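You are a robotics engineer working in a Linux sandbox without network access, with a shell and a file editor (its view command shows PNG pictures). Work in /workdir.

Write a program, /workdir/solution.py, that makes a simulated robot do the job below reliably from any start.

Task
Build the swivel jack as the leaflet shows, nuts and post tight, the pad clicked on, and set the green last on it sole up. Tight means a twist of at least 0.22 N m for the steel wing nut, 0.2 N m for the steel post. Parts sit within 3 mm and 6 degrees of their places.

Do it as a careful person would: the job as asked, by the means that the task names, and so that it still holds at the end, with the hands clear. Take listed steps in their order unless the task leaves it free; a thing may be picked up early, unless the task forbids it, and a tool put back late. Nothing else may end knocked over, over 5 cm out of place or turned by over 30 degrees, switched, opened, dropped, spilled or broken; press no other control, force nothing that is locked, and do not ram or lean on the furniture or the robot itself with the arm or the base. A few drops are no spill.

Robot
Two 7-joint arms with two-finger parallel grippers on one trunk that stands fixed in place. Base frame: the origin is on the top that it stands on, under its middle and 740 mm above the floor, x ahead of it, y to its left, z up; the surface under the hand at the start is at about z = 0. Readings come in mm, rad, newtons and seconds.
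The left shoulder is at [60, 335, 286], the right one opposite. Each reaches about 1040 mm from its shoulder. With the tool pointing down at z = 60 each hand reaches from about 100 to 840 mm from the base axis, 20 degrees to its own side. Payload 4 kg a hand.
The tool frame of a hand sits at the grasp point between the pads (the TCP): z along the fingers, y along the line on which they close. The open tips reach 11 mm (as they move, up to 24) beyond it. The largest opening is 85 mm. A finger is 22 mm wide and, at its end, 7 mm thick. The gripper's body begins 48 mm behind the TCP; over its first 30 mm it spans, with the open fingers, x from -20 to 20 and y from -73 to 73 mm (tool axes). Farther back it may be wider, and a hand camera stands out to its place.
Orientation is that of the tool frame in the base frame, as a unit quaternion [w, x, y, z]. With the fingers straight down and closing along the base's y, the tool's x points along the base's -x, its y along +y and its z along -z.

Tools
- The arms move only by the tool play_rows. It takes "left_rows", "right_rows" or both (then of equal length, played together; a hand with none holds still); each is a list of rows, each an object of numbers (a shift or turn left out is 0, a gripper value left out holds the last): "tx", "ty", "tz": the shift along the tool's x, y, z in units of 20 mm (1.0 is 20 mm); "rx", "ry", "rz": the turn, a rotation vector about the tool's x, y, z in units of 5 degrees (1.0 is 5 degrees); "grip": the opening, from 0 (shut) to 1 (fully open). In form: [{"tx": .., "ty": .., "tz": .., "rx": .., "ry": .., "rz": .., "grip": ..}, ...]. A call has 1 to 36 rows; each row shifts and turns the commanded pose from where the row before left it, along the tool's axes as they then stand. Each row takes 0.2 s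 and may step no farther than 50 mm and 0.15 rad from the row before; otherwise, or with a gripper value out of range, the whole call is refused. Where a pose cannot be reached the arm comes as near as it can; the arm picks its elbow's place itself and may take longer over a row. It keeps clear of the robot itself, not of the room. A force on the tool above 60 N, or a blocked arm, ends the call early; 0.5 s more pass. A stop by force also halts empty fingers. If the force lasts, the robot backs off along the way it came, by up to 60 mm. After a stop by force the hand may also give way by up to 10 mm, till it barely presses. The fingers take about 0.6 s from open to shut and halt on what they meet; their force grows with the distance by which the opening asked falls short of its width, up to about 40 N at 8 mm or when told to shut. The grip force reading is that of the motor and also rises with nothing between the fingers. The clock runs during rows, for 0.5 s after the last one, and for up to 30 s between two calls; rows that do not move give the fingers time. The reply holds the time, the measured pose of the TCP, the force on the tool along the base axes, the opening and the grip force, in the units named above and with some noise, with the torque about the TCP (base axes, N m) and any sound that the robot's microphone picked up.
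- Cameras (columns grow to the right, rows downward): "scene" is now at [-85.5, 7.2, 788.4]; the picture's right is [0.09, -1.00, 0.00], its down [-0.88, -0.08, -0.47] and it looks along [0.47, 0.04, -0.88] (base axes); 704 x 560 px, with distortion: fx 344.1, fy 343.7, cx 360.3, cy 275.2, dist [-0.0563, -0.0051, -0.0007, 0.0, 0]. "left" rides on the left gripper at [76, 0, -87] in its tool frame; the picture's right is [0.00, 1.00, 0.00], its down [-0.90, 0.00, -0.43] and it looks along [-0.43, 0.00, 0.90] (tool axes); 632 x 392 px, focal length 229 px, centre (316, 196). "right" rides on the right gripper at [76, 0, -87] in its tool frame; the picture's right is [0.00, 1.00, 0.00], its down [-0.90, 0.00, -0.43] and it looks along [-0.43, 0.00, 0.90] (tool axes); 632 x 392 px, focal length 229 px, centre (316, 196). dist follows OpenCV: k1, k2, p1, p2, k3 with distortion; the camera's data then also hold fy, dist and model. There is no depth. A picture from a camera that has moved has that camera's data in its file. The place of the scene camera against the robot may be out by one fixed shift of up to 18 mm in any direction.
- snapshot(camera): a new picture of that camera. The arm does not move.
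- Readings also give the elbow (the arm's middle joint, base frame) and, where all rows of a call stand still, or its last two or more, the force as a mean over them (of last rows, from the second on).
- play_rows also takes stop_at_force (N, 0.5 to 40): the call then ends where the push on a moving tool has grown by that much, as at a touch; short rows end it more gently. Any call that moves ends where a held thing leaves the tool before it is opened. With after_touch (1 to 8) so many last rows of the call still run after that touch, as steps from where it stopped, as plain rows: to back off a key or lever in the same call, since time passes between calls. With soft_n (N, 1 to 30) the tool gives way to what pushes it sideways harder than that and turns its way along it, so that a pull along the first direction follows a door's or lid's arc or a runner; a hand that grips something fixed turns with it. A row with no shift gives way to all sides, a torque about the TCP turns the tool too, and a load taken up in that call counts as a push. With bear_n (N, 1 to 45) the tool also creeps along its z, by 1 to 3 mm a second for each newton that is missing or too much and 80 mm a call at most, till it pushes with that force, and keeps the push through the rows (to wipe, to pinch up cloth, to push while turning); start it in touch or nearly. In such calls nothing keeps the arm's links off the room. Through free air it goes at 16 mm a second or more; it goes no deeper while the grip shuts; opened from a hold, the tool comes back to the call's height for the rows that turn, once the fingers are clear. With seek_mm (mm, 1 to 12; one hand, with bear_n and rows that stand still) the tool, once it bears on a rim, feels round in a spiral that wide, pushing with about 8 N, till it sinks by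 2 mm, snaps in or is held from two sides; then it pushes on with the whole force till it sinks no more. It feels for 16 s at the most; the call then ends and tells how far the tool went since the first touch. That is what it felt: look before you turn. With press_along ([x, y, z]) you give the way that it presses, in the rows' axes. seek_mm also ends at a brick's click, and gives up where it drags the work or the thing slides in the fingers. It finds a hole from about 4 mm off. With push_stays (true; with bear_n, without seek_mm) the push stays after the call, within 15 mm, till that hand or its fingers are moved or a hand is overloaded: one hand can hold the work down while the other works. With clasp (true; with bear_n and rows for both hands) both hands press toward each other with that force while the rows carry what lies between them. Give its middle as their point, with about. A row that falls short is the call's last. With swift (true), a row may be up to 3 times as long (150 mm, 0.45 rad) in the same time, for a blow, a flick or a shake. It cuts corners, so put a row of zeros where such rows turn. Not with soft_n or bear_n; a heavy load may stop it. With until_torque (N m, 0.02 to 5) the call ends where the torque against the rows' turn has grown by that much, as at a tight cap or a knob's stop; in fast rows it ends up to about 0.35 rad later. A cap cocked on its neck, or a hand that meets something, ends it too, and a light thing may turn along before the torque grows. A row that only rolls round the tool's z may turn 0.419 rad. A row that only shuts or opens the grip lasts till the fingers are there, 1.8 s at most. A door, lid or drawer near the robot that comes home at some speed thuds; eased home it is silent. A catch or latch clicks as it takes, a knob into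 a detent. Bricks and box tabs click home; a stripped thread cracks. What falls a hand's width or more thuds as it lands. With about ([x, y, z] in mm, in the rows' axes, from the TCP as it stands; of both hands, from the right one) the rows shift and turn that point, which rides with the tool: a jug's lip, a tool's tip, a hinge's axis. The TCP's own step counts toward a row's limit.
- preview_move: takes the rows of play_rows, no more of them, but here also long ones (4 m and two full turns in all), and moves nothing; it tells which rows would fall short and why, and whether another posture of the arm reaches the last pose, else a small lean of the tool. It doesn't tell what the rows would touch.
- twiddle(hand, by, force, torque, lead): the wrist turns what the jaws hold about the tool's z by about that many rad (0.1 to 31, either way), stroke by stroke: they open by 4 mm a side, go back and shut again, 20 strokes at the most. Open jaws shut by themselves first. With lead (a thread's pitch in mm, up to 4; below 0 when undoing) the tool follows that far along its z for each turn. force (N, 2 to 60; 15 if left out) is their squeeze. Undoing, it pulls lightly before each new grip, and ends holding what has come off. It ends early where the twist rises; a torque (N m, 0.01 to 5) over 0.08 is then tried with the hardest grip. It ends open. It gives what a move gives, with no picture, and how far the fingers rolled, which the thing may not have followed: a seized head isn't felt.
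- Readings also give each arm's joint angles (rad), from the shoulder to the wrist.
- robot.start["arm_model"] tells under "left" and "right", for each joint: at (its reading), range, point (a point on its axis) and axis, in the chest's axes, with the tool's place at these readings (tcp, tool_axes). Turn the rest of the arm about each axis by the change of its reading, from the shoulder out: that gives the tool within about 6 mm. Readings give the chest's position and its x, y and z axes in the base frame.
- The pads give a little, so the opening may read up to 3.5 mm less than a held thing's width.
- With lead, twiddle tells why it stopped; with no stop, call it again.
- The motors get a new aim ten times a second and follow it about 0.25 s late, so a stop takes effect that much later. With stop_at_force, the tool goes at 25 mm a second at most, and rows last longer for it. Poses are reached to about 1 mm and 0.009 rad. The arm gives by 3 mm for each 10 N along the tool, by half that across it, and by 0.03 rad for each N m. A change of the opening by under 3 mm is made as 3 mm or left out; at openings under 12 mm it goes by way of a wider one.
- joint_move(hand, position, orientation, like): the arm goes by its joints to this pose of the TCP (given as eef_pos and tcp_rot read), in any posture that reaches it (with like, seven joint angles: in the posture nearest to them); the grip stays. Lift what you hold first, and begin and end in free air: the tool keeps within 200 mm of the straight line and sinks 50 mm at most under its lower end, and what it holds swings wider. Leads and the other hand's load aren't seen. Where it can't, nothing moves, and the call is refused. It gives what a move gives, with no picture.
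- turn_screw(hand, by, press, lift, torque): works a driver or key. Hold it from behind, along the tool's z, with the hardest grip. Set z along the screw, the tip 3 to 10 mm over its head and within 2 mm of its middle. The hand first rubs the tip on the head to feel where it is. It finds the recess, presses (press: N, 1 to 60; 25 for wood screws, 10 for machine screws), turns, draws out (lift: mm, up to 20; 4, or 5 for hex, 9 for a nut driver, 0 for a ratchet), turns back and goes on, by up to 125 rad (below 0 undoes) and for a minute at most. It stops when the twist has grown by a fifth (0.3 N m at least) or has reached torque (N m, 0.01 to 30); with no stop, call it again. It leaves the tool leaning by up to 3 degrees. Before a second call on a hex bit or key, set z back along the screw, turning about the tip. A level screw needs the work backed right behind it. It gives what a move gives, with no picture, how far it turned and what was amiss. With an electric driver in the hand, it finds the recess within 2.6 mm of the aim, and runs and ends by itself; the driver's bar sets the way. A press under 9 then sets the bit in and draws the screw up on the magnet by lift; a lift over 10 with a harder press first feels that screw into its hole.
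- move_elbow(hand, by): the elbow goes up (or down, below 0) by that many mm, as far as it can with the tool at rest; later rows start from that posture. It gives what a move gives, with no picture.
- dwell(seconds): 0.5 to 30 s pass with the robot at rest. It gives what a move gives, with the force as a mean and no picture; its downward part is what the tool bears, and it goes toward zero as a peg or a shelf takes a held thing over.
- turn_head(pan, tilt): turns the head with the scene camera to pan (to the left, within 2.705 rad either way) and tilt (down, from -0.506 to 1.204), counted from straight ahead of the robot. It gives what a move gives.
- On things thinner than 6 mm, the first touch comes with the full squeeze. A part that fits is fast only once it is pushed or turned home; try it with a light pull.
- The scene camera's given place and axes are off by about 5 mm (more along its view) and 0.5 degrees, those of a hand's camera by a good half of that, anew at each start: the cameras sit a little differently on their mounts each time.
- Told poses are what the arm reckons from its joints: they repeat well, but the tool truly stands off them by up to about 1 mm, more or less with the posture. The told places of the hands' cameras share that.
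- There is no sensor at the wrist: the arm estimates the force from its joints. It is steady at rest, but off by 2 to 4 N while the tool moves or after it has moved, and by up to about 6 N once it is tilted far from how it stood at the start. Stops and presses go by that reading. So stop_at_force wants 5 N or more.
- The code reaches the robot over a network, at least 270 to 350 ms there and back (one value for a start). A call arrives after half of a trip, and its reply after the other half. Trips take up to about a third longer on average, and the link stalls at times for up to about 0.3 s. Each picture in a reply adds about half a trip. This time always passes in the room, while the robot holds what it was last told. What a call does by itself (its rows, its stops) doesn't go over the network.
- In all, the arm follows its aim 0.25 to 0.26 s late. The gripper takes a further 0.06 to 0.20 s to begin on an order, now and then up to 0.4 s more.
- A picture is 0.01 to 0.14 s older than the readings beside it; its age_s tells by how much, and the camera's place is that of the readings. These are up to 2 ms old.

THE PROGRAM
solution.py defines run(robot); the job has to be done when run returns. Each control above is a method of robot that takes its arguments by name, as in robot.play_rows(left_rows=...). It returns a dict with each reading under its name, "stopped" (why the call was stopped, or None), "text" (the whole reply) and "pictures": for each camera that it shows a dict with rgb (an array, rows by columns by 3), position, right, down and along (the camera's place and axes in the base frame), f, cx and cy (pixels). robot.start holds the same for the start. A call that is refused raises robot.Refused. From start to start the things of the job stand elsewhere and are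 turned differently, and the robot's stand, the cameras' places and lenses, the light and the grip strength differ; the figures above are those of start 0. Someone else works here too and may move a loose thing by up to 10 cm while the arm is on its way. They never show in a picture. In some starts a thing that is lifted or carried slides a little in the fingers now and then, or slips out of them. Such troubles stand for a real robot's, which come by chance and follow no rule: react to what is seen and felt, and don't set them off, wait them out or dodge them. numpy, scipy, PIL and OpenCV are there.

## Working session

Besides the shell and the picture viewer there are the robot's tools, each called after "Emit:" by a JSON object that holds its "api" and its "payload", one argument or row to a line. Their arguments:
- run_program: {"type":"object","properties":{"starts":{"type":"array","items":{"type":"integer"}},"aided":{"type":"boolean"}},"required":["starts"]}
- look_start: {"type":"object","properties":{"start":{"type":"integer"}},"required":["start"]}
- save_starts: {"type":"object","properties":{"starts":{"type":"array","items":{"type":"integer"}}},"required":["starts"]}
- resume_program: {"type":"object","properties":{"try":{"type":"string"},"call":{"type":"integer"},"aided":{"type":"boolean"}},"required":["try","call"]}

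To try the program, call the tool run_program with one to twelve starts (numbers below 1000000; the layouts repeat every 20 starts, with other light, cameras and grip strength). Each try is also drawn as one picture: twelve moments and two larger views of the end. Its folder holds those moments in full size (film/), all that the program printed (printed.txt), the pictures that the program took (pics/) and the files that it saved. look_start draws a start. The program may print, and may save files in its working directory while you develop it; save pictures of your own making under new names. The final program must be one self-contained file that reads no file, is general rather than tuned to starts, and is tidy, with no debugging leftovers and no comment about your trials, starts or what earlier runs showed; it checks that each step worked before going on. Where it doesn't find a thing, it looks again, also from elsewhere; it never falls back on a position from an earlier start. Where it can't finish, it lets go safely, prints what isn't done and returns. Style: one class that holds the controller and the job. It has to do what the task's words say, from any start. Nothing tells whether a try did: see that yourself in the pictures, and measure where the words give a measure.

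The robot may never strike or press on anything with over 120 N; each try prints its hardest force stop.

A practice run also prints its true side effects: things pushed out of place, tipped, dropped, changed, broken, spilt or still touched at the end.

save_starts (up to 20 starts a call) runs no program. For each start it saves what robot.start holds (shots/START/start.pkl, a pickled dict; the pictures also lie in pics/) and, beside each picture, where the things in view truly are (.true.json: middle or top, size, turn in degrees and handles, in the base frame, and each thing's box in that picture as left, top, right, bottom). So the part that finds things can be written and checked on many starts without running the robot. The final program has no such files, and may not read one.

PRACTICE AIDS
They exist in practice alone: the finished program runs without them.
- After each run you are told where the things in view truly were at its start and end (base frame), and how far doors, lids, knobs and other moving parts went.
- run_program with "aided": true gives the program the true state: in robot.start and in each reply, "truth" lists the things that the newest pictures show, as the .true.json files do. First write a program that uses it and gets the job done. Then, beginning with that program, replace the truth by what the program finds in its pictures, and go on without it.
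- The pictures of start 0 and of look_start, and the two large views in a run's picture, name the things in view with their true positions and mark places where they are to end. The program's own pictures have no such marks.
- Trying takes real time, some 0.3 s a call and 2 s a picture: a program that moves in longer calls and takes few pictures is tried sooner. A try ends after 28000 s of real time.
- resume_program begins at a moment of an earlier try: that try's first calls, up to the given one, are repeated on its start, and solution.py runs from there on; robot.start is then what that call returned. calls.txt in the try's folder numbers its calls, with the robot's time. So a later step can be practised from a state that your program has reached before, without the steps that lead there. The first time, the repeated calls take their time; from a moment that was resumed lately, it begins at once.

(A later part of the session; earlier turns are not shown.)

```bash
cd /workdir; wc -l src/*; ls runs | tail -40; cat src/a_geo.py src/b_kit.py
```

```text
   181 src/a_geo.py
   120 src/b_kit.py
   148 src/c_vis.py
    87 src/d_find.py
   165 src/e_arm.py
   352 src/g_class.py
   234 src/h_job.py
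   575 src/i_put.py
    94 src/k_build.py
     4 src/z_run.py
  1960 total
009_start7
009_start8
010_start0
011_start0
012_start0
012_start1
012_start3
012_start4
012_start5
012_start8
013_start0
013_start1
013_start2
013_start3
013_start4
013_start5
013_start6
013_start8
014_start0
014_start1
014_start5
014_start6
015_start0
015_start1
015_start5
015_start6
016_start0
016_start17
016_start2
016_start9
017_start20
017_start21
017_start22
017_start23
017_start24
017_start25
017_start26
017_start27
017_start28
017_start29
"""Builds the swivel jack of the leaflet and sets the green last on it, sole up.

Every part has a small solid model. The hand cameras find the parts by colour and measure them by
fitting the models' edges; grips are chosen by checking reach and clearance at both ends of a carry.
Lengths are in mm, angles in degrees, and poses are 4x4 matrices in the robot's base frame.
"""
import os
from functools import lru_cache
from itertools import chain, islice, product
from types import SimpleNamespace as Record

os.environ.setdefault("OPENBLAS_NUM_THREADS", "1")

import cv2
import numpy as np
from scipy.spatial import ConvexHull
from scipy.spatial.transform import Rotation

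UP = np.array([0.0, 0.0, 1.0])
HANDS = ("left", "right")


# ---------------------------------------------------------------- poses

def unit(v):
    return v / np.maximum(np.linalg.norm(v, axis=-1, keepdims=True), 1e-9)


def pose(at=(0, 0, 0), turn=(0, 0, 0)):
    """A pose from a place and a rotation vector or a rotation matrix."""
    out = np.eye(4)
    out[:3, 3] = at
    out[:3, :3] = turn if np.ndim(turn) == 2 else cv2.Rodrigues(np.radians(np.array(turn, float)))[0]
    return out


def spin(angle):
    return pose(turn=(0, 0, angle))


def inverse(T):
    return pose(-T[:3, :3].T @ T[:3, 3], T[:3, :3].T)


def apply(T, points):
    return np.asarray(points, float) @ T[:3, :3].T + T[:3, 3]


def shifted(T, by):
    return pose(T[:3, 3] + by, T[:3, :3])


def twisted(T, shift, turn, centre):
    """T turned about a point and then shifted."""
    return pose(centre + shift, turn) @ shifted(T, -centre)


def turn_between(A, B):
    """The rotation vector, in A's axes, that leads from A to B."""
    return np.degrees(Rotation.from_matrix(A[:3, :3].T @ B[:3, :3]).as_rotvec())


def gap(A, B):
    return np.linalg.norm(A[:3, 3] - B[:3, 3]), np.linalg.norm(turn_between(A, B))


def tip_over(a, b):
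    """The shortest rotation vector that takes direction a to direction b."""
    axis = np.cross(a, b)
    return unit(axis) * np.degrees(np.arctan2(np.linalg.norm(axis), np.dot(a, b)))


def tilt_of(T):
    return np.degrees(np.arccos(np.clip(T[2, 2], -1, 1)))


def slant_of(T):
    """How far the tool is from pointing straight down."""
    return 180 - tilt_of(T)


def heading(v):
    return np.degrees(np.arctan2(v[1], v[0]))


def pointing_down(yaw, lean=0.0):
    """The tool upright, then leaned about the line on which the fingers close."""
    return spin(yaw) @ pose(turn=(0, 180 - lean, 0))


# ---------------------------------------------------------------- solid models

def disc(r, x=0.0, y=0.0, sides=24):
    a = np.arange(sides) * 2 * np.pi / sides
    r = r / np.cos(np.pi / sides) ** 0.7
    return np.c_[x + r * np.cos(a), y + r * np.sin(a)]


def prism(outlines, low, high):
    outline = np.vstack(outlines)
    return np.vstack([np.c_[outline, np.full(len(outline), z)] for z in (low, high)])


def turned(*profile, x=0.0, y=0.0, sides=24):
    return np.vstack([np.c_[disc(r, x, y, sides), np.full(sides, z)] for r, z in profile])


def box(xs, ys, zs):
    return np.array(list(product(xs, ys, zs)), float)


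def slab(length, width, height, radius):
    """A block on z = 0 with all its edges rounded."""
    quarter = np.radians([0, 30, 60, 90])
    bulge = radius * np.array([(np.cos(a) * np.cos(b), np.sin(a) * np.cos(b), np.sin(b)) for a in quarter for b in quarter])
    core = np.array([length, width, height]) / 2 - radius
    return np.vstack([(core + bulge) * signs for signs in product((-1, 1), repeat=3)]) + height / 2 * UP


def solid(colour, points):
    hull = ConvexHull(points)
    return Record(colour=colour, hull=hull, corners=hull.points[hull.vertices],
                  planes=np.unique(hull.equations.round(4), axis=0))


def distance_to(piece, points):
    """How far the points lie outside a convex piece at the least; below zero inside it."""
    return (points @ piece.planes[:, :3].T + piece.planes[:, 3]).max(-1)


def edge_samples(a, b, first, second, sharp, step):
    count = max(1, round(np.linalg.norm(b - a) / step))
    return [[*(a + (b - a) * (t + 0.5) / count), *(b - a) / count, *first, *second, sharp] for t in range(count)]


def model(pieces, holes=(), marks=(), step=2.0):
    """A shape of convex pieces (colour, points), holes (x, y, radius, low, high) and printed outlines."""
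    solids, rows = [solid(*piece) for piece in pieces], []
    for piece in solids:
        hull, mine = piece.hull, []
        for i, around in enumerate(hull.neighbors):
            for k, j in enumerate(around):
                first, second = hull.equations[[i, j], :3]
                if i < j and first @ second < 0.9999:
                    ends = hull.points[np.delete(hull.simplices[i], k)]
                    mine += edge_samples(*ends, first, second, first @ second < 0.6, step)
        mine = np.array(mine)
        for other in solids:
            if other is not piece:
                mine = mine[distance_to(other, mine[:, :3]) > 0.05]
        rows += list(mine)
    lines = [(disc(r, x, y, 16), z, side) for x, y, r, low, high in holes
             for z, side in ((low, -UP), (high, UP)) if z is not None]
    for outline, z, side in lines + [(outline, z, UP) for outline, z in marks]:
        outline = np.c_[outline, np.full(len(outline), z)]
        for a, b in zip(outline, np.roll(outline, 1, 0)):
            rows += edge_samples(a, b, side, side, True, step)
    rows, corners = np.array(rows, float), np.vstack([piece.corners for piece in solids])
    middle = (corners.min(0) + corners.max(0)) / 2
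    return Record(solids=solids, holes=holes, points=rows[:, :3], tangents=rows[:, 3:6], first=rows[:, 6:9],
                  second=rows[:, 9:12], sharp=rows[:, 12] > 0, corners=corners, middle=middle,
                  radius=np.linalg.norm(corners - middle, axis=1).max(), skin=np.vstack([corners, rows[:, :3]]))


def clearance(shape, T, others, enough=10.0):
    """The least gap between a shape and the bench or the other (shape, pose) pairs, up to `enough`."""
    points, back = apply(T, shape.skin), inverse(T)
    low, high = points.min(0), points.max(0)
    least = min(enough, low[2])
    for other, place in others:
        corners = apply(place, other.corners)
        start, end = corners.min(0) - enough, corners.max(0) + enough
        if (start < high).all() and (end > low).all():
            close = apply(inverse(place), points[((points > start) & (points < end)).all(1)])
            corners = apply(back, corners[((corners > low - enough) & (corners < high + enough)).all(1)])
            for pieces, inside in ((other.solids, close), (shape.solids, corners)):
                if len(inside):
                    least = min(least, *(distance_to(piece, inside).min() for piece in pieces))
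    return least


# ---------------------------------------------------------------- the kit

WOOD, GREY, TEAL, GREEN, GOLD, RED = range(6)
UPRIGHT, LYING, UPSIDE_DOWN = (0, 0, 0), (0, 90, 0), (0, 180, 0)
SPINDLE, STUD, INDEX, ROD = -70, 53, 18, 70
BOARD_TOP, BED_LEVEL, STUD_TOP, SPINDLE_TOP = 12, 14, 33.2, 57
LEAD, TIGHT = 1.3, 0.28


def across(low, high, width, x=0, yaw=None, depth=None, slant=57):
    """A hold on an upright line of a part: from any side, or with the jaws closing along y turned by yaw."""
    return Record(frame=pose((x, 0, (low + high) / 2), (0, 0, yaw or 0)), length=high - low, width=width,
                  step=15 if yaw is None else 180, depth=depth or min(15, (high - low) / 2 + 6), slant=slant)


def end_to_end(radius, height):
    """A hold on both ends of a round part that lies with its x downward."""
    frame = pose((0, 0, height / 2), (0, -90, 0)) @ spin(90)
    return Record(frame=frame, length=1.4 * radius, width=height, step=180, depth=radius + 3, slant=57)


def kind(shape, holds=(), rests=(UPRIGHT,), period=0, reversible=False, least=0.16):
    """A sort of part, with the ways in which it can be held and in which it rests on a flat floor.

    The part looks the same again after `period` degrees about its z; 0 means that it is round.
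    A reversible part is the same either way up. `least` is the likeness at which it counts as seen.
    """
    shape.holds, shape.rests, shape.period, shape.reversible = holds, rests, period, reversible
    shape.colour, shape.least = shape.solids[0].colour, least
    return shape


def tube(colour, outer, inner, height):
    shape = model([(colour, turned((outer, 0), (outer, height)))], [(0, 0, inner, 0, height)])
    long = height > 2 * outer
    return kind(shape, [across(0, height, 2 * outer)] + long * [end_to_end(outer, height)],
                (UPRIGHT,) + long * (LYING,), reversible=True)


def last_shape():
    """The last on its sole with the toe along x: level slices of the heel, upright ones of the forefoot."""
    def heel(z, back, front, wide, fullness):
        around = disc(1, sides=28)
        x, y = (np.sign(around) * np.abs(around) ** (2 / fullness)).T
        return np.c_[(back + front) / 2 + (front - back) / 2 * x, wide * y, np.full(28, z)]

    def forefoot(x, wide, low, high):
        side = (0.86, 0), (0.97, 0.1), (1, 0.3), (0.92, 0.55), (0.72, 0.8), (0.35, 0.97)
        return [(x, sign * wide * y, low + (high - low) * z) for y, z in side for sign in (-1, 1)]

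    rear = [heel(*row) for row in ((0, -106, 0, 27.5, 3), (12, -112, -4, 29.5, 2.8), (38, -111, 5, 28, 2.5),
                                   (65, -105, 3, 25, 2.2), (90, -100, -7.5, 22.3, 2))]
    neck = [heel(z, -101, -7.5, 22.3, 2) for z in (85, LAST_HEIGHT)]
    front = [forefoot(*row) for row in (
        (-50, 30, 0, 65), (-20, 33, 0, 72), (0, 35.5, 0, 71), (16, 37, 0, 57), (32, 39.5, 0, 46), (48, 40, 0, 42),
        (64, 39, 0, 38), (80, 34.5, 1, 34), (95, 25.5, 5, 30.5), (105, 17.5, 5, 27), (111.5, 4, 7, 19))]
    pieces = rear, neck, front[:3], front[2:5], front[4:]
    return model([(GREEN, np.vstack(piece)) for piece in pieces], [(LAST_HOLE, 0, 5.5, None, LAST_HEIGHT)], step=3)


LAST_HOLE, LAST_HEIGHT, WAIST = -65.5, 109, 66
WING = [(7, 2.4), (11.3, 2.4), (18, 10.4), (19, 17.5), (16.4, 20.7), (11.5, 20.5), (7, 11.7)]
ON_HUB, ON_WINGS = (90, 0, 0), ((89.1, -14.9, 14.9), (89.1, 14.9, -14.9))
BED = kind(model(
    [(GREY, slab(250, 140, 10, 2))]
    + [(GREY, turned((4, 10), (4, STUD_TOP - 2), (3, STUD_TOP), x=SPINDLE, y=y)) for y in (-STUD, STUD)]
    + [(GREY, turned((3, 10), (3, 19.5), (1.7, 21.5), x=INDEX, y=y)) for y in (-38, 38)],
    marks=[([(45, -64.6), (115.6, -64.6), (115.6, -50.1), (45, -50.1)], 10)], step=3), period=360)
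THREAD_TIP = model([(GREY, turned((4, -7), (4, -2), (3, 0)))], marks=[(disc(3)[::2], 0)], step=1)
KINDS = {
    "last": kind(last_shape(), [across(86, 109, 45.5, -48, 0)], period=360, least=0.08),
    "swivel arm": kind(model(
        [(TEAL, prism([disc(20), disc(15, 140)], 0, 14)), (GREY, turned((5, 14), (5, 100), (3.5, 102), x=140))],
        [(0, 0, 8.4, 0, 14), (88, 0, 4.2, 0, 14)]), [across(0, 14, 35.5, 64, 0)], period=360),
    "spindle foot": kind(model(
        [(TEAL, prism([disc(15, 0, -STUD), box((-26, 26), (-11, 11), (0,))[:, :2], disc(15, 0, STUD)], 0, 10)),
         (TEAL, turned((20, 10), (20, 18))), (GREY, turned((8, 18), (8, 46.5), (6.5, 48))),
         (GREY, turned((4, 48), (4, SPINDLE_TOP - 2), (3, SPINDLE_TOP)))],
        [(0, y, 4.5, 0, 10) for y in (-STUD, STUD)]), [across(0, 10, 52, 0, 90)], period=180),
    "saddle": kind(model(
        [(TEAL, turned((12.5, 0), (12.5, 12))), (TEAL, turned((18, 12), (18, 16))),
         (TEAL, turned((5.75, 16), (5.75, 22)))], [(0, 0, 5.5, 0, None)]), [across(11, 17, 36, depth=12)]),
    "pad": kind(model([(RED, turned((18, 0), (18, 12)))], [(0, 0, 5.5, 0, None)]), [across(0, 12, 36)]),
    "index pin": kind(model(
        [(RED, turned((6.75, 38), (9, 44), (9, 50), (7, 52))), (RED, turned((8, 30), (8, 33), (6.75, 38))),
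         (GREY, turned((3, 0), (4, 1.5), (4, 30)))]),
        [across(42, 52, 18), end_to_end(6, 52)], (LYING, UPRIGHT), least=0.1),
    "bearing ring": tube(GOLD, 20, 8.4, 8),
    "spacer": tube(GOLD, 12.5, 5.5, 10),
    "brass pin": kind(model([(GOLD, turned((4.2, 0), (5, 1), (5, 41), (4.2, 42)))]),
                      [across(22, 42, 10), end_to_end(5, 42)], (UPRIGHT, LYING), reversible=True),
    "index block": kind(model(
        [(GREY, slab(24, 100, 26, 3))],
        [(0, y, 3.2 if abs(y) > 20 else 4.25, 0, 26) for y in (-38, -19, 0, 19, 38)]),
        [across(2, 26, 24, 0, 90)], period=180, reversible=True),
    "collar": tube(GREY, 16, 8.5, 8),
    "sleeve": tube(GREY, 11, 5.5, 58),
    "post": kind(model([(GREY, turned((12.7, 0), (12.7, 28)))], [(0, 0, 5.25, None, 28), (0, 0, 3.8, 0, None)]),
                 [across(6, 28, 25.4), end_to_end(12.7, 28)], (UPRIGHT, LYING)),
    "wing nut": kind(model(
        [(GREY, turned((8.2, 0), (8.2, 9.8)))]
        + [(GREY, [(sign * x, y, z) for x, z in WING for y in (-1.8, 1.8)]) for sign in (-1, 1)],
        [(0, 0, 4.1, 0, 9.8)], step=1.5),
        [across(14, 21, 38, 0, 90, depth=12, slant=14)], (*ON_WINGS, ON_HUB, UPRIGHT), period=180, least=0.2),
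    "washer": tube(GREY, 11, 4.3, 4),
}
PAIRS, PLATES = ("spacer", "wing nut", "washer"), ("bed", "spindle foot", "index block", "swivel arm")

# What surrounds the bed, from the board's top under its middle. Parts can rest on the first three.
BOARD = model([(WOOD, box((-419, 419), (-82.5, 226), (-12, 0)))], step=50)
RACK = model([(WOOD, box((-380, -364), (-46, 45), (0, 8)))], step=50)
HOLDER = model([(WOOD, box((168, 268), (169, 205), (0, 18)))], step=50)
LEAFLET = model([(GREY, [(x, y, z) for x in (-225, 225) for y, z in ((234, -12), (379, 240), (420, 240), (420, -12))]),
                 (GREY, box((-900, 900), (420, 500), (-12, 900)))], step=500)
FLANNEL = model([(RED, box((434, 700), (-100, 110), (-12, 28)))], step=500)
TRUNK = model([(GREY, turned((58, 0), (58, 136), sides=12)), (GREY, box((-66, 85), (-32, 43), (64, 136))),
               (GREY, turned((53, 136), (53, 800), sides=12))]
              + [(GREY, turned((52, 0), (52, 340), x=60, y=y, sides=12)) for y in (-335, 335)], step=500)
```

```bash
cd /workdir; cat src/c_vis.py src/d_find.py src/e_arm.py
```

```text
# ---------------------------------------------------------------- measuring in pictures

def project(view, points):
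    local = (points - view.T[:3, 3]) @ view.T[:3, :3]
    depth = np.maximum(local[..., 2:], 1.0)
    return local[..., :2] / depth * view.f + view.centre, depth[..., 0]


def on_level(view, pixels, z):
    """Where the pixels' rays meet a level plane."""
    pixels = np.asarray(pixels, float)
    rays = np.concatenate([(pixels - view.centre) / view.f, np.ones_like(pixels[..., :1])], -1) @ view.T[:3, :3].T
    return view.T[:3, 3] + rays * (z - view.T[2, 3]) / np.minimum(rays[..., 2:], -1e-3)


def in_picture(view, points):
    pixel, depth = project(view, points)
    height, width = view.free.shape
    inside = (depth > 20) & (pixel > 3).all(-1) & (pixel < (width - 4, height - 4)).all(-1)
    pixel = np.where(inside[..., None], pixel, 0).round().astype(int)
    return inside & view.free[pixel[..., 1], pixel[..., 0]]


def hidden_by(shape, eye, points):
    hidden = np.zeros(len(points), bool)
    for piece in shape.solids:
        near = points @ piece.planes[:, :3].T + piece.planes[:, 3] + 0.15
        fall = near - (piece.planes[:, :3] @ eye + piece.planes[:, 3] + 0.15)
        t = near / np.where(np.abs(fall) < 1e-9, 1e-9, fall)
        hidden |= np.where(fall > 0, t, 0.0).max(1) < np.where(fall > 0, 1.0, t).min(1)
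    return hidden


def unhidden(view, points, others):
    """Which of the points the camera sees past the fingers and the other (shape, pose) pairs."""
    seen, eye = in_picture(view, points), view.T[:3, 3]
    low, high = np.minimum(points.min(0), eye), np.maximum(points.max(0), eye)
    for shape, T in others:
        corners = apply(T, shape.corners)
        if (corners.min(0) < high).all() and (corners.max(0) > low).all() and seen.any():
            back = inverse(T)
            seen[seen] = ~hidden_by(shape, apply(back, eye), apply(back, points[seen]))
    return seen


def visible_edges(shape, T, view, others=()):
    toward = apply(inverse(T), view.T[:3, 3]) - shape.points
    a, b = (toward * shape.first).sum(1) > 0, (toward * shape.second).sum(1) > 0
    index = np.flatnonzero((a != b) | (shape.sharp & a))
    return index[unhidden(view, apply(T, shape.points[index]), [(shape, T), *others])]


def in_the_way(shape, T, views, others):
    """Those of the others that hide some of the shape in one of the views."""
    points = apply(T, shape.skin[::5])
    ends = np.vstack([points, *(view.T[:3, 3] for view in views)])
    low, high = ends.min(0), ends.max(0)
    return [(other, place) for other, place in others for corners in [apply(place, other.corners)]
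            if (corners.min(0) < high).all() and (corners.max(0) > low + 0.5).all() for back in [inverse(place)]
            if any(hidden_by(other, apply(back, view.T[:3, 3]), apply(back, points)).any() for view in views)]


def match_edges(shape, T, view, index, reach):
    """For each edge sample, the nearest step in the picture across that edge."""
    points = apply(T, shape.points[index])
    pixel, depth = project(view, points)
    along = project(view, points + shape.tangents[index] @ T[:3, :3].T)[0] - pixel
    normal = unit(along)[:, ::-1] * (1, -1)
    offsets = np.arange(-reach - 1, reach + 1.01, 0.5)
    at = (pixel[:, None] + offsets[:, None] * normal[:, None]).astype(np.float32)
    profile = cv2.remap(view.tones, at[..., 0], at[..., 1], cv2.INTER_LINEAR, borderMode=cv2.BORDER_REPLICATE)
    slope = np.linalg.norm(profile[:, 2:] - profile[:, :-2], axis=2)
    left, mid, right = slope[:, :-2], slope[:, 1:-1], slope[:, 2:]
    strength = mid / (mid + 0.03) * ((mid >= left) & (mid >= right))
    best = np.arange(len(index)), (strength * np.exp(-0.5 * (offsets[2:-2] / (0.6 * reach)) ** 2)).argmax(1)
    left, mid, right = left[best], mid[best], right[best]
    miss = offsets[2:-2][best[1]] + 0.25 * np.clip((right - left) / np.maximum(2 * mid - left - right, 1e-6), -1, 1)
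    sight = (pixel - view.centre) / view.f
    pull = np.c_[normal, -(normal * sight).sum(1)] * (view.f / depth)[:, None] @ view.T[:3, :3].T
    return Record(points=points, pull=pull, miss=miss, strength=strength[best] ** 2,
                  length=np.minimum(np.linalg.norm(along, axis=1), 4.0))


def slopes(match, centre):
    """How the matched edges move in the picture with a shift and with a turn about the centre."""
    return np.c_[match.pull, np.radians(np.cross(match.points - centre, match.pull))]


def robust_step(J, matches, reach, prior, moved):
    miss = np.concatenate([m.miss for m in matches])
    trust = np.concatenate([m.strength * m.length for m in matches]) * 0.3
    step = np.zeros(len(moved))
    for _ in range(4):
        weighted = J.T * (trust / (1 + ((miss - J @ step) / (0.25 * reach)) ** 2))
        step = np.linalg.solve(weighted @ J + prior, weighted @ miss - prior @ moved)
    return step


def fit(shape, T, views, slack, reaches=(6, 4, 3, 2, 2), others=(), axes=np.eye(3)):
    """The pose near T whose edges match the views; slack bounds its shifts and turns along the axes."""
    frame = np.kron(np.eye(2), axes)
    prior, moved = frame @ np.diag(1 / np.square(slack)) @ frame.T, np.zeros(6)
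    others = in_the_way(shape, T, views, others)
    for reach in reaches:
        centre = apply(T, shape.middle)
        matches = [match_edges(shape, T, view, index, reach) for view in views
                   for index in [visible_edges(shape, T, view, others)] if len(index)]
        if not matches:
            break
        step = robust_step(np.vstack([slopes(m, centre) for m in matches]), matches, reach, prior, moved)
        moved += step
        T = twisted(T, step[:3], step[3:], centre)
    return T


def edge_support(shape, T, views, others=()):
    """The share of the shape's visible edges that the views show, from 0 to 1."""
    got = total = 0.0
    for view in views:
        index = visible_edges(shape, T, view, others)
        if len(index):
            m = match_edges(shape, T, view, index, 2)
            got += (m.length * m.strength * np.exp(-0.5 * (m.miss / 0.7) ** 2)).sum()
            total += m.length.sum()
    return got / (total + 5)


def calibrate(shape, T, views):
    """How the camera truly sits on its mount, and the pose of a level thing seen in all the views."""
    mount, moved = np.eye(4), np.zeros(12)
    prior = np.diag(1 / np.square([4, 4, 4, 0.4, 0.4, 0.4, 30, 30, 0.02, 0.01, 0.01, 10]))
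    for reach in (14, 12, 10, 10, 8, 8, 6, 6, 4, 4, 3, 3, 2, 2, 2):
        blocks, matches = [], []
        for view in views:
            view.T = view.told @ mount
            index = visible_edges(shape, T, view)
            if len(index) > 20:
                matches.append(match_edges(shape, T, view, index, reach))
                own = -slopes(matches[-1], view.T[:3, 3]) @ np.kron(np.eye(2), view.T[:3, :3])
                blocks.append(np.c_[own, slopes(matches[-1], T[:3, 3])])
        step = robust_step(np.vstack(blocks), matches, reach, prior, moved)
        moved += step
        mount, T = mount @ pose(step[:3], step[3:6]), twisted(T, step[6:9], step[9:], T[:3, 3])
    for view in views:
        view.T = view.told @ mount
    return Record(mount=mount, T=T, support=edge_support(shape, T, views))


# ---------------------------------------------------------------- finding things by colour

def chroma(rgb):
    tones = np.log(cv2.GaussianBlur(rgb.astype(np.float32), (0, 0), 0.7) + 6)
    return tones[..., ::2] - tones[..., 1:2]


def wood_tint(view):
    """The colour cast of the bench top, which fills most of a view from above."""
    rows, columns = np.nonzero(view.free[::4, ::4])
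    spots = on_level(view, 4 * np.c_[columns, rows], 0)
    bench = (np.abs(spots[:, :2] - (300, 100)) < (220, 500)).all(1)
    tints = view.chroma[::4, ::4][rows[bench], columns[bench]]
    warmth = tints[:, 0] - tints[:, 1]
    return np.median(tints[warmth > np.percentile(warmth, 40)], axis=0)


def colours_of(tints):
    """The colour of each pixel, from its tint against the wood's."""
    red, blue = np.moveaxis(tints, -1, 0)
    return np.select([(red < -0.4) & (red + blue < -0.6), red < -0.27, (blue < -0.27) & (red < 0.3),
                      (red > 0.25) & (blue > -0.1 - red / 5), blue - 0.6 * red > 0.21],
                     [GREEN, TEAL, GOLD, RED, GREY], WOOD).astype(np.uint8)


def fill(canvas, pixels, value):
    outline = cv2.convexHull((np.clip(pixels, -2e4, 2e4) * 16).astype(np.int32))
    cv2.fillConvexPoly(canvas, outline, value, shift=4)


def paint(canvas, shape, T, view, corner=(0, 0), value=None):
    """Draws the shape's pieces from the back to the front, each in its colour or all in one value."""
    pieces = [(apply(T, piece.corners), piece.colour) for piece in shape.solids]
    for points, colour in sorted(pieces, key=lambda piece: -piece[0].mean(0) @ view.T[:3, 2]):
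        depth = (points - view.T[:3, 3]) @ view.T[:3, 2] - 30
        ahead = depth > 0
        share = depth[ahead, None] / (depth[ahead, None] - depth[~ahead])
        cut = points[ahead, None] + share[..., None] * (points[~ahead] - points[ahead, None])
        if ahead.any():
            pixels = project(view, np.vstack([points[ahead], cut.reshape(-1, 3)]))[0]
            fill(canvas, pixels - corner, colour if value is None else value)


def colour_match(shape, T, view, evidence, reach=0):
    """How well the shape's outline fits the evidence of its colour, and the best shift in pixels."""
    corners = apply(T, shape.corners)
    pixels = project(view, corners)[0]
    corner, size = np.floor(pixels.min(0)) - 5, np.ceil(np.ptp(pixels, axis=0)).astype(int) + 11
    if size.max() > 700:
        return 0.0, np.zeros(2)
    drawn = np.zeros(size[::-1], np.uint8)
    paint(drawn, shape, T, view, corner)
    inside, covered = (drawn == shape.colour).astype(np.float32), (drawn > 0).astype(np.uint8)
    if shape.colour == GREY:  # steel mirrors the wood except where it faces up
        top = np.full(size[::-1], 0.15, np.float32)
        fill(top, pixels[corners[:, 2] > corners[:, 2].max() - 9 * np.sin(np.radians(tilt_of(T))) - 1] - corner, 1)
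        inside *= top
    for x, y, radius, low, high in shape.holes:
        z = high if T[2, 2] > 0 else low
        if z is not None:
            fill(inside, project(view, apply(T, turned((radius, z), x=x, y=y, sides=12)))[0] - corner, 0)
    around = cv2.dilate(covered, np.ones((7, 7), np.uint8)) > covered
    stencil = (inside / max(inside.sum(), 1) - around / max(around.sum(), 1)).astype(np.float32)
    window = cv2.warpAffine(evidence, np.c_[np.eye(2), reach - corner], tuple(size + 2 * reach),
                            flags=cv2.INTER_NEAREST, borderValue=0.3)
    _, best, _, at = cv2.minMaxLoc(cv2.matchTemplate(window, stencil, cv2.TM_CCORR))
    return max(best, 0.0), np.array(at, float) - reach


def evidence_of(view, colour, others):
    """1 where the view shows the colour, 0 where not, and a little where other things are in the way."""
    covered = (~view.free).astype(np.uint8)
    for shape, T in others:
        if shape.solids[0].colour != WOOD:
            paint(covered, shape, T, view, value=1)
    covered = cv2.dilate(covered, np.ones((3, 3), np.uint8)) > 0
    return np.where(covered, 0.3, view.colours == colour).astype(np.float32)


def blobs(view, evidence):
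    """Patches of the colour, as their pixel and their area in mm2 on the bench."""
    mask = cv2.morphologyEx((evidence > 0.5).astype(np.uint8), cv2.MORPH_OPEN, np.ones((2, 2), np.uint8))
    _, _, stats, centres = cv2.connectedComponentsWithStats(cv2.dilate(mask, np.ones((3, 3), np.uint8)))
    depth = project(view, on_level(view, centres[1:], 20))[1]
    return zip(centres[1:], stats[1:, cv2.CC_STAT_AREA] * (depth / view.f) ** 2)


# ---------------------------------------------------------------- the arms and hands

SHOULDERS = {"left": np.array([60.0, 335.0, 286.0]), "right": np.array([60.0, -335.0, 286.0])}
UPPER_ARM, FOREARM, WRIST = 420.8, 314.4, 309.5
JOINT_RANGE = np.array([[-3.05, -2.19, -3.05, 0.04, -3.05, -2.04, -3.05], [3.05, 2.19, 3.05, 2.53, 3.05, 2.04, 3.05]])
CAMERA = np.array([76.0, 0.0, -87.0])
FULLY_OPEN = 85.0
GIVE = 0.3  # mm per newton along the tool
LEANS = [0] + [side * lean for lean in (12, 24, 36, 43, 50, 66, 78, 90, 102, 114, 130) for side in (1, -1)]


def partner(hand):
    return "right" if hand == "left" else "left"


def finger_tip(width):
    """How far the tips reach beyond the TCP at this opening."""
    return np.sqrt(57.15 ** 2 - (width / 2 - 5.8) ** 2) - 32.8


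@lru_cache(maxsize=None)
def hand_model(width):
    half, tip, knuckle = width / 2, finger_tip(width), 65 + width / 8.5
    finger = [(half, tip), (half + 7, tip), (half + 13, tip - 30), (half, tip - 38)]
    links = [(half + 3, tip - 38), (half + 16, tip - 28), (half + 35, tip - 40), (knuckle, -57), (knuckle, -85),
             (12, -85), (12, -60)]
    pieces = [[(x, side * y, z) for y, z in outline for x in (-thick, thick)]
              for outline, thick in ((finger, 11), (links, 20)) for side in (-1, 1)]
    pieces += [np.vstack([box((-20, 20), (-42, 42), (-47,)), turned((42, -66), (42, -160), sides=12)]),
               turned((50, -160), (50, -360), sides=12), box((44, 102), (-19, 19), (-130, -72)),
               box((-60, -30), (-28, 28), (-118, -68)), box((30, 85), (-49, 49), (-162, -124))]
    shape = model([(GREY, piece) for piece in pieces], step=9)
    shape.in_view = Record(solids=shape.solids[:5])
    return shape


def hand_shape(width):
    return hand_model(int(np.clip(round(width), 0, FULLY_OPEN)))


def wrist_of(T):
    return T[:3, 3] - WRIST * T[:3, 2]


def euler_pairs(M):
    """Both z-y-z angle triples of each rotation."""
    a, c = np.arctan2(M[:, 1, 2], M[:, 0, 2]), np.arctan2(M[:, 2, 1], -M[:, 2, 0])
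    b = np.arccos(np.clip(M[:, 2, 2], -1, 1))
    both = np.stack([np.c_[a, b, c], np.c_[a + np.pi, -b, c + np.pi]], 1)
    return (both + np.pi) % (2 * np.pi) - np.pi


def postures(hand, T):
    """Joint angles that put the tool at T, each with a strain that grows toward limits and a low elbow."""
    span = wrist_of(T) - SHOULDERS[hand]
    length = np.linalg.norm(span)
    if not 252 < length < UPPER_ARM + FOREARM - 12:
        return np.zeros((1, 7)), np.array([np.inf])
    way, swivel = span / length, np.radians(np.arange(-60.0, 61, 15))[:, None]
    along = (UPPER_ARM ** 2 - FOREARM ** 2 + length ** 2) / (2 * length)
    high = unit(UP - way * way[2])
    out = np.cos(swivel) * high + np.sin(swivel) * np.cross(way, high)
    elbow = way * along + np.sqrt(UPPER_ARM ** 2 - along ** 2) * out
    upper, fore, hinge = elbow / UPPER_ARM, (span - elbow) / FOREARM, np.cross(out, way)
    first, second = (np.stack([np.cross(hinge, link), hinge, link], -1) for link in (upper, fore))
    joints = np.zeros((len(swivel), 2, 2, 7))
    joints[..., :3] = euler_pairs(first)[:, :, None]
    joints[..., 3] = np.arccos(upper[0] @ fore[0])
    joints[..., 4:] = euler_pairs(second.transpose(0, 2, 1) @ (T[:3, :3] * (-1, -1, 1)))[:, None]
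    side = 1 if hand == "left" else -1
    joints = joints.reshape(-1, 7) * (-side, 1, side, 1, side, 1, side)
    room = np.minimum(joints - JOINT_RANGE[0], JOINT_RANGE[1] - joints)
    strain = (10 * np.maximum(0, 0.5 - room - 0.25 * np.eye(7)[3]) ** 2).sum(1) + np.repeat(swivel ** 2, 4)
    strain += 2 * np.maximum(0, np.abs(joints[:, [2, 4]]) - 1.4).sum(1) + max(0, length - 620) / 70
    return joints, np.where(room.min(1) > 0.03, strain, np.inf)


def strain_at(hand, *poses):
    return max(postures(hand, T)[1].min() for T in poses)


def wrapped(angle):
    return (angle + 180) % 360 - 180


def yaw_between(A, B):
    """The turn about the vertical that brings A nearest to B."""
    R = B[:3, :3] @ A[:3, :3].T
    return np.degrees(np.arctan2(R[1, 0] - R[0, 1], R[0, 0] + R[1, 1]))


def bearing(hand, T):
    return heading(wrist_of(T) - SHOULDERS[hand])


def winding(hand, T):
    """About how far the wrist is rolled from the middle of its range, where the camera faces outward."""
    return wrapped(yaw_between(pointing_down(180), T) - bearing(hand, T))


def overwound(hand, T):
    return max(0, abs(winding(hand, T)) - 140) / 15


def between(A, B, step=45.0, turn_step=8.0, yaw=None, count=None):
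    """Poses from A (left out) to B on a straight line, turning by `yaw` about the vertical on the way."""
    yaw = yaw_between(A, B) if yaw is None else yaw
    rest, shift = turn_between(spin(yaw) @ A, B), B[:3, 3] - A[:3, 3]
    count = count or max(1, np.ceil(max(np.linalg.norm(shift) / step, (abs(yaw) + np.linalg.norm(rest)) / turn_step)))
    return [pose(A[:3, 3] + t * shift, (spin(t * yaw) @ A @ pose(turn=t * rest))[:3, :3])
            for t in np.arange(1, count + 1) / count]


def unwound(hand, A, B):
    """The turn about the vertical from A to B that keeps the wrist within its range."""
    short = yaw_between(A, B)
    roll = winding(hand, B) - winding(hand, A) + wrapped(bearing(hand, B) - bearing(hand, A))
    return short + 360 * round((roll - short) / 360)


def upright(T):
    return twisted(T, 0, tip_over(T[:3, 2], -UP), T[:3, 3])


def course(hand, start, goal, height=0.0, detour=0.0, pace=(45.0, 8.0), erect=True):
    """A way up to the height, across and down again. Far moves are best made erect, so that the wrist can't flip."""
    high = [shifted(T, max(0, height - T[2, 3]) * UP) for T in (start, goal)]
    far, turn = gap(start, goal)
    level = [upright(T) if erect and slant_of(T) > 25 and (far > 150 or turn > 30) else T for T in high]
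    outward = unit((start[:3, 3] + goal[:3, 3] - 2 * SHOULDERS[hand]) * (1, 1, 0) + (150, 0, 0))
    middle = [shifted(between(*level, yaw=unwound(hand, *level), count=2)[0], detour * outward)] * (detour > 0)
    corners, way = [start, high[0], level[0], *middle, level[1], high[1], goal], [start]
    for A, B in zip(corners, corners[1:]):
        if max(gap(A, B)) > 0.01:
            way += between(A, B, *pace, unwound(hand, A, B))
    return way


def rolled(T, angle, step=23.0):
    """Poses that roll the tool about its own z, clockwise as seen from behind."""
    count = np.ceil(abs(angle) / step)
    return [T @ spin(angle * i / count) for i in np.arange(1, count + 1)]


def part_way(A, B, share):
    return A @ pose(share * (inverse(A) @ B)[:3, 3], share * turn_between(A, B))


def rows_through(poses):
    """The rows of play_rows that lead from the first pose through the others."""
    steps = [np.r_[(inverse(A) @ B)[:3, 3] / 20, turn_between(A, B) / 5] for A, B in zip(poses, poses[1:])]
    return [dict(zip(("tx", "ty", "tz", "rx", "ry", "rz"), step.round(5).tolist())) for step in steps]


def parked(hand, reach=410, height=290, lean=0):
    outward = spin(48 if hand == "left" else -48)
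    return shifted(outward @ pose((reach, 0, height)) @ pointing_down(180, lean), SHOULDERS[hand] * (1, 1, 0))


def viewing(point, yaw, lean, distance):
    """The tool's pose from which its camera sees the point well clear of the fingers."""
    T = pointing_down(yaw, lean)
    return shifted(T, point - apply(T, CAMERA + distance * unit(np.array([-0.25, 0.0, 1.0]))))
```

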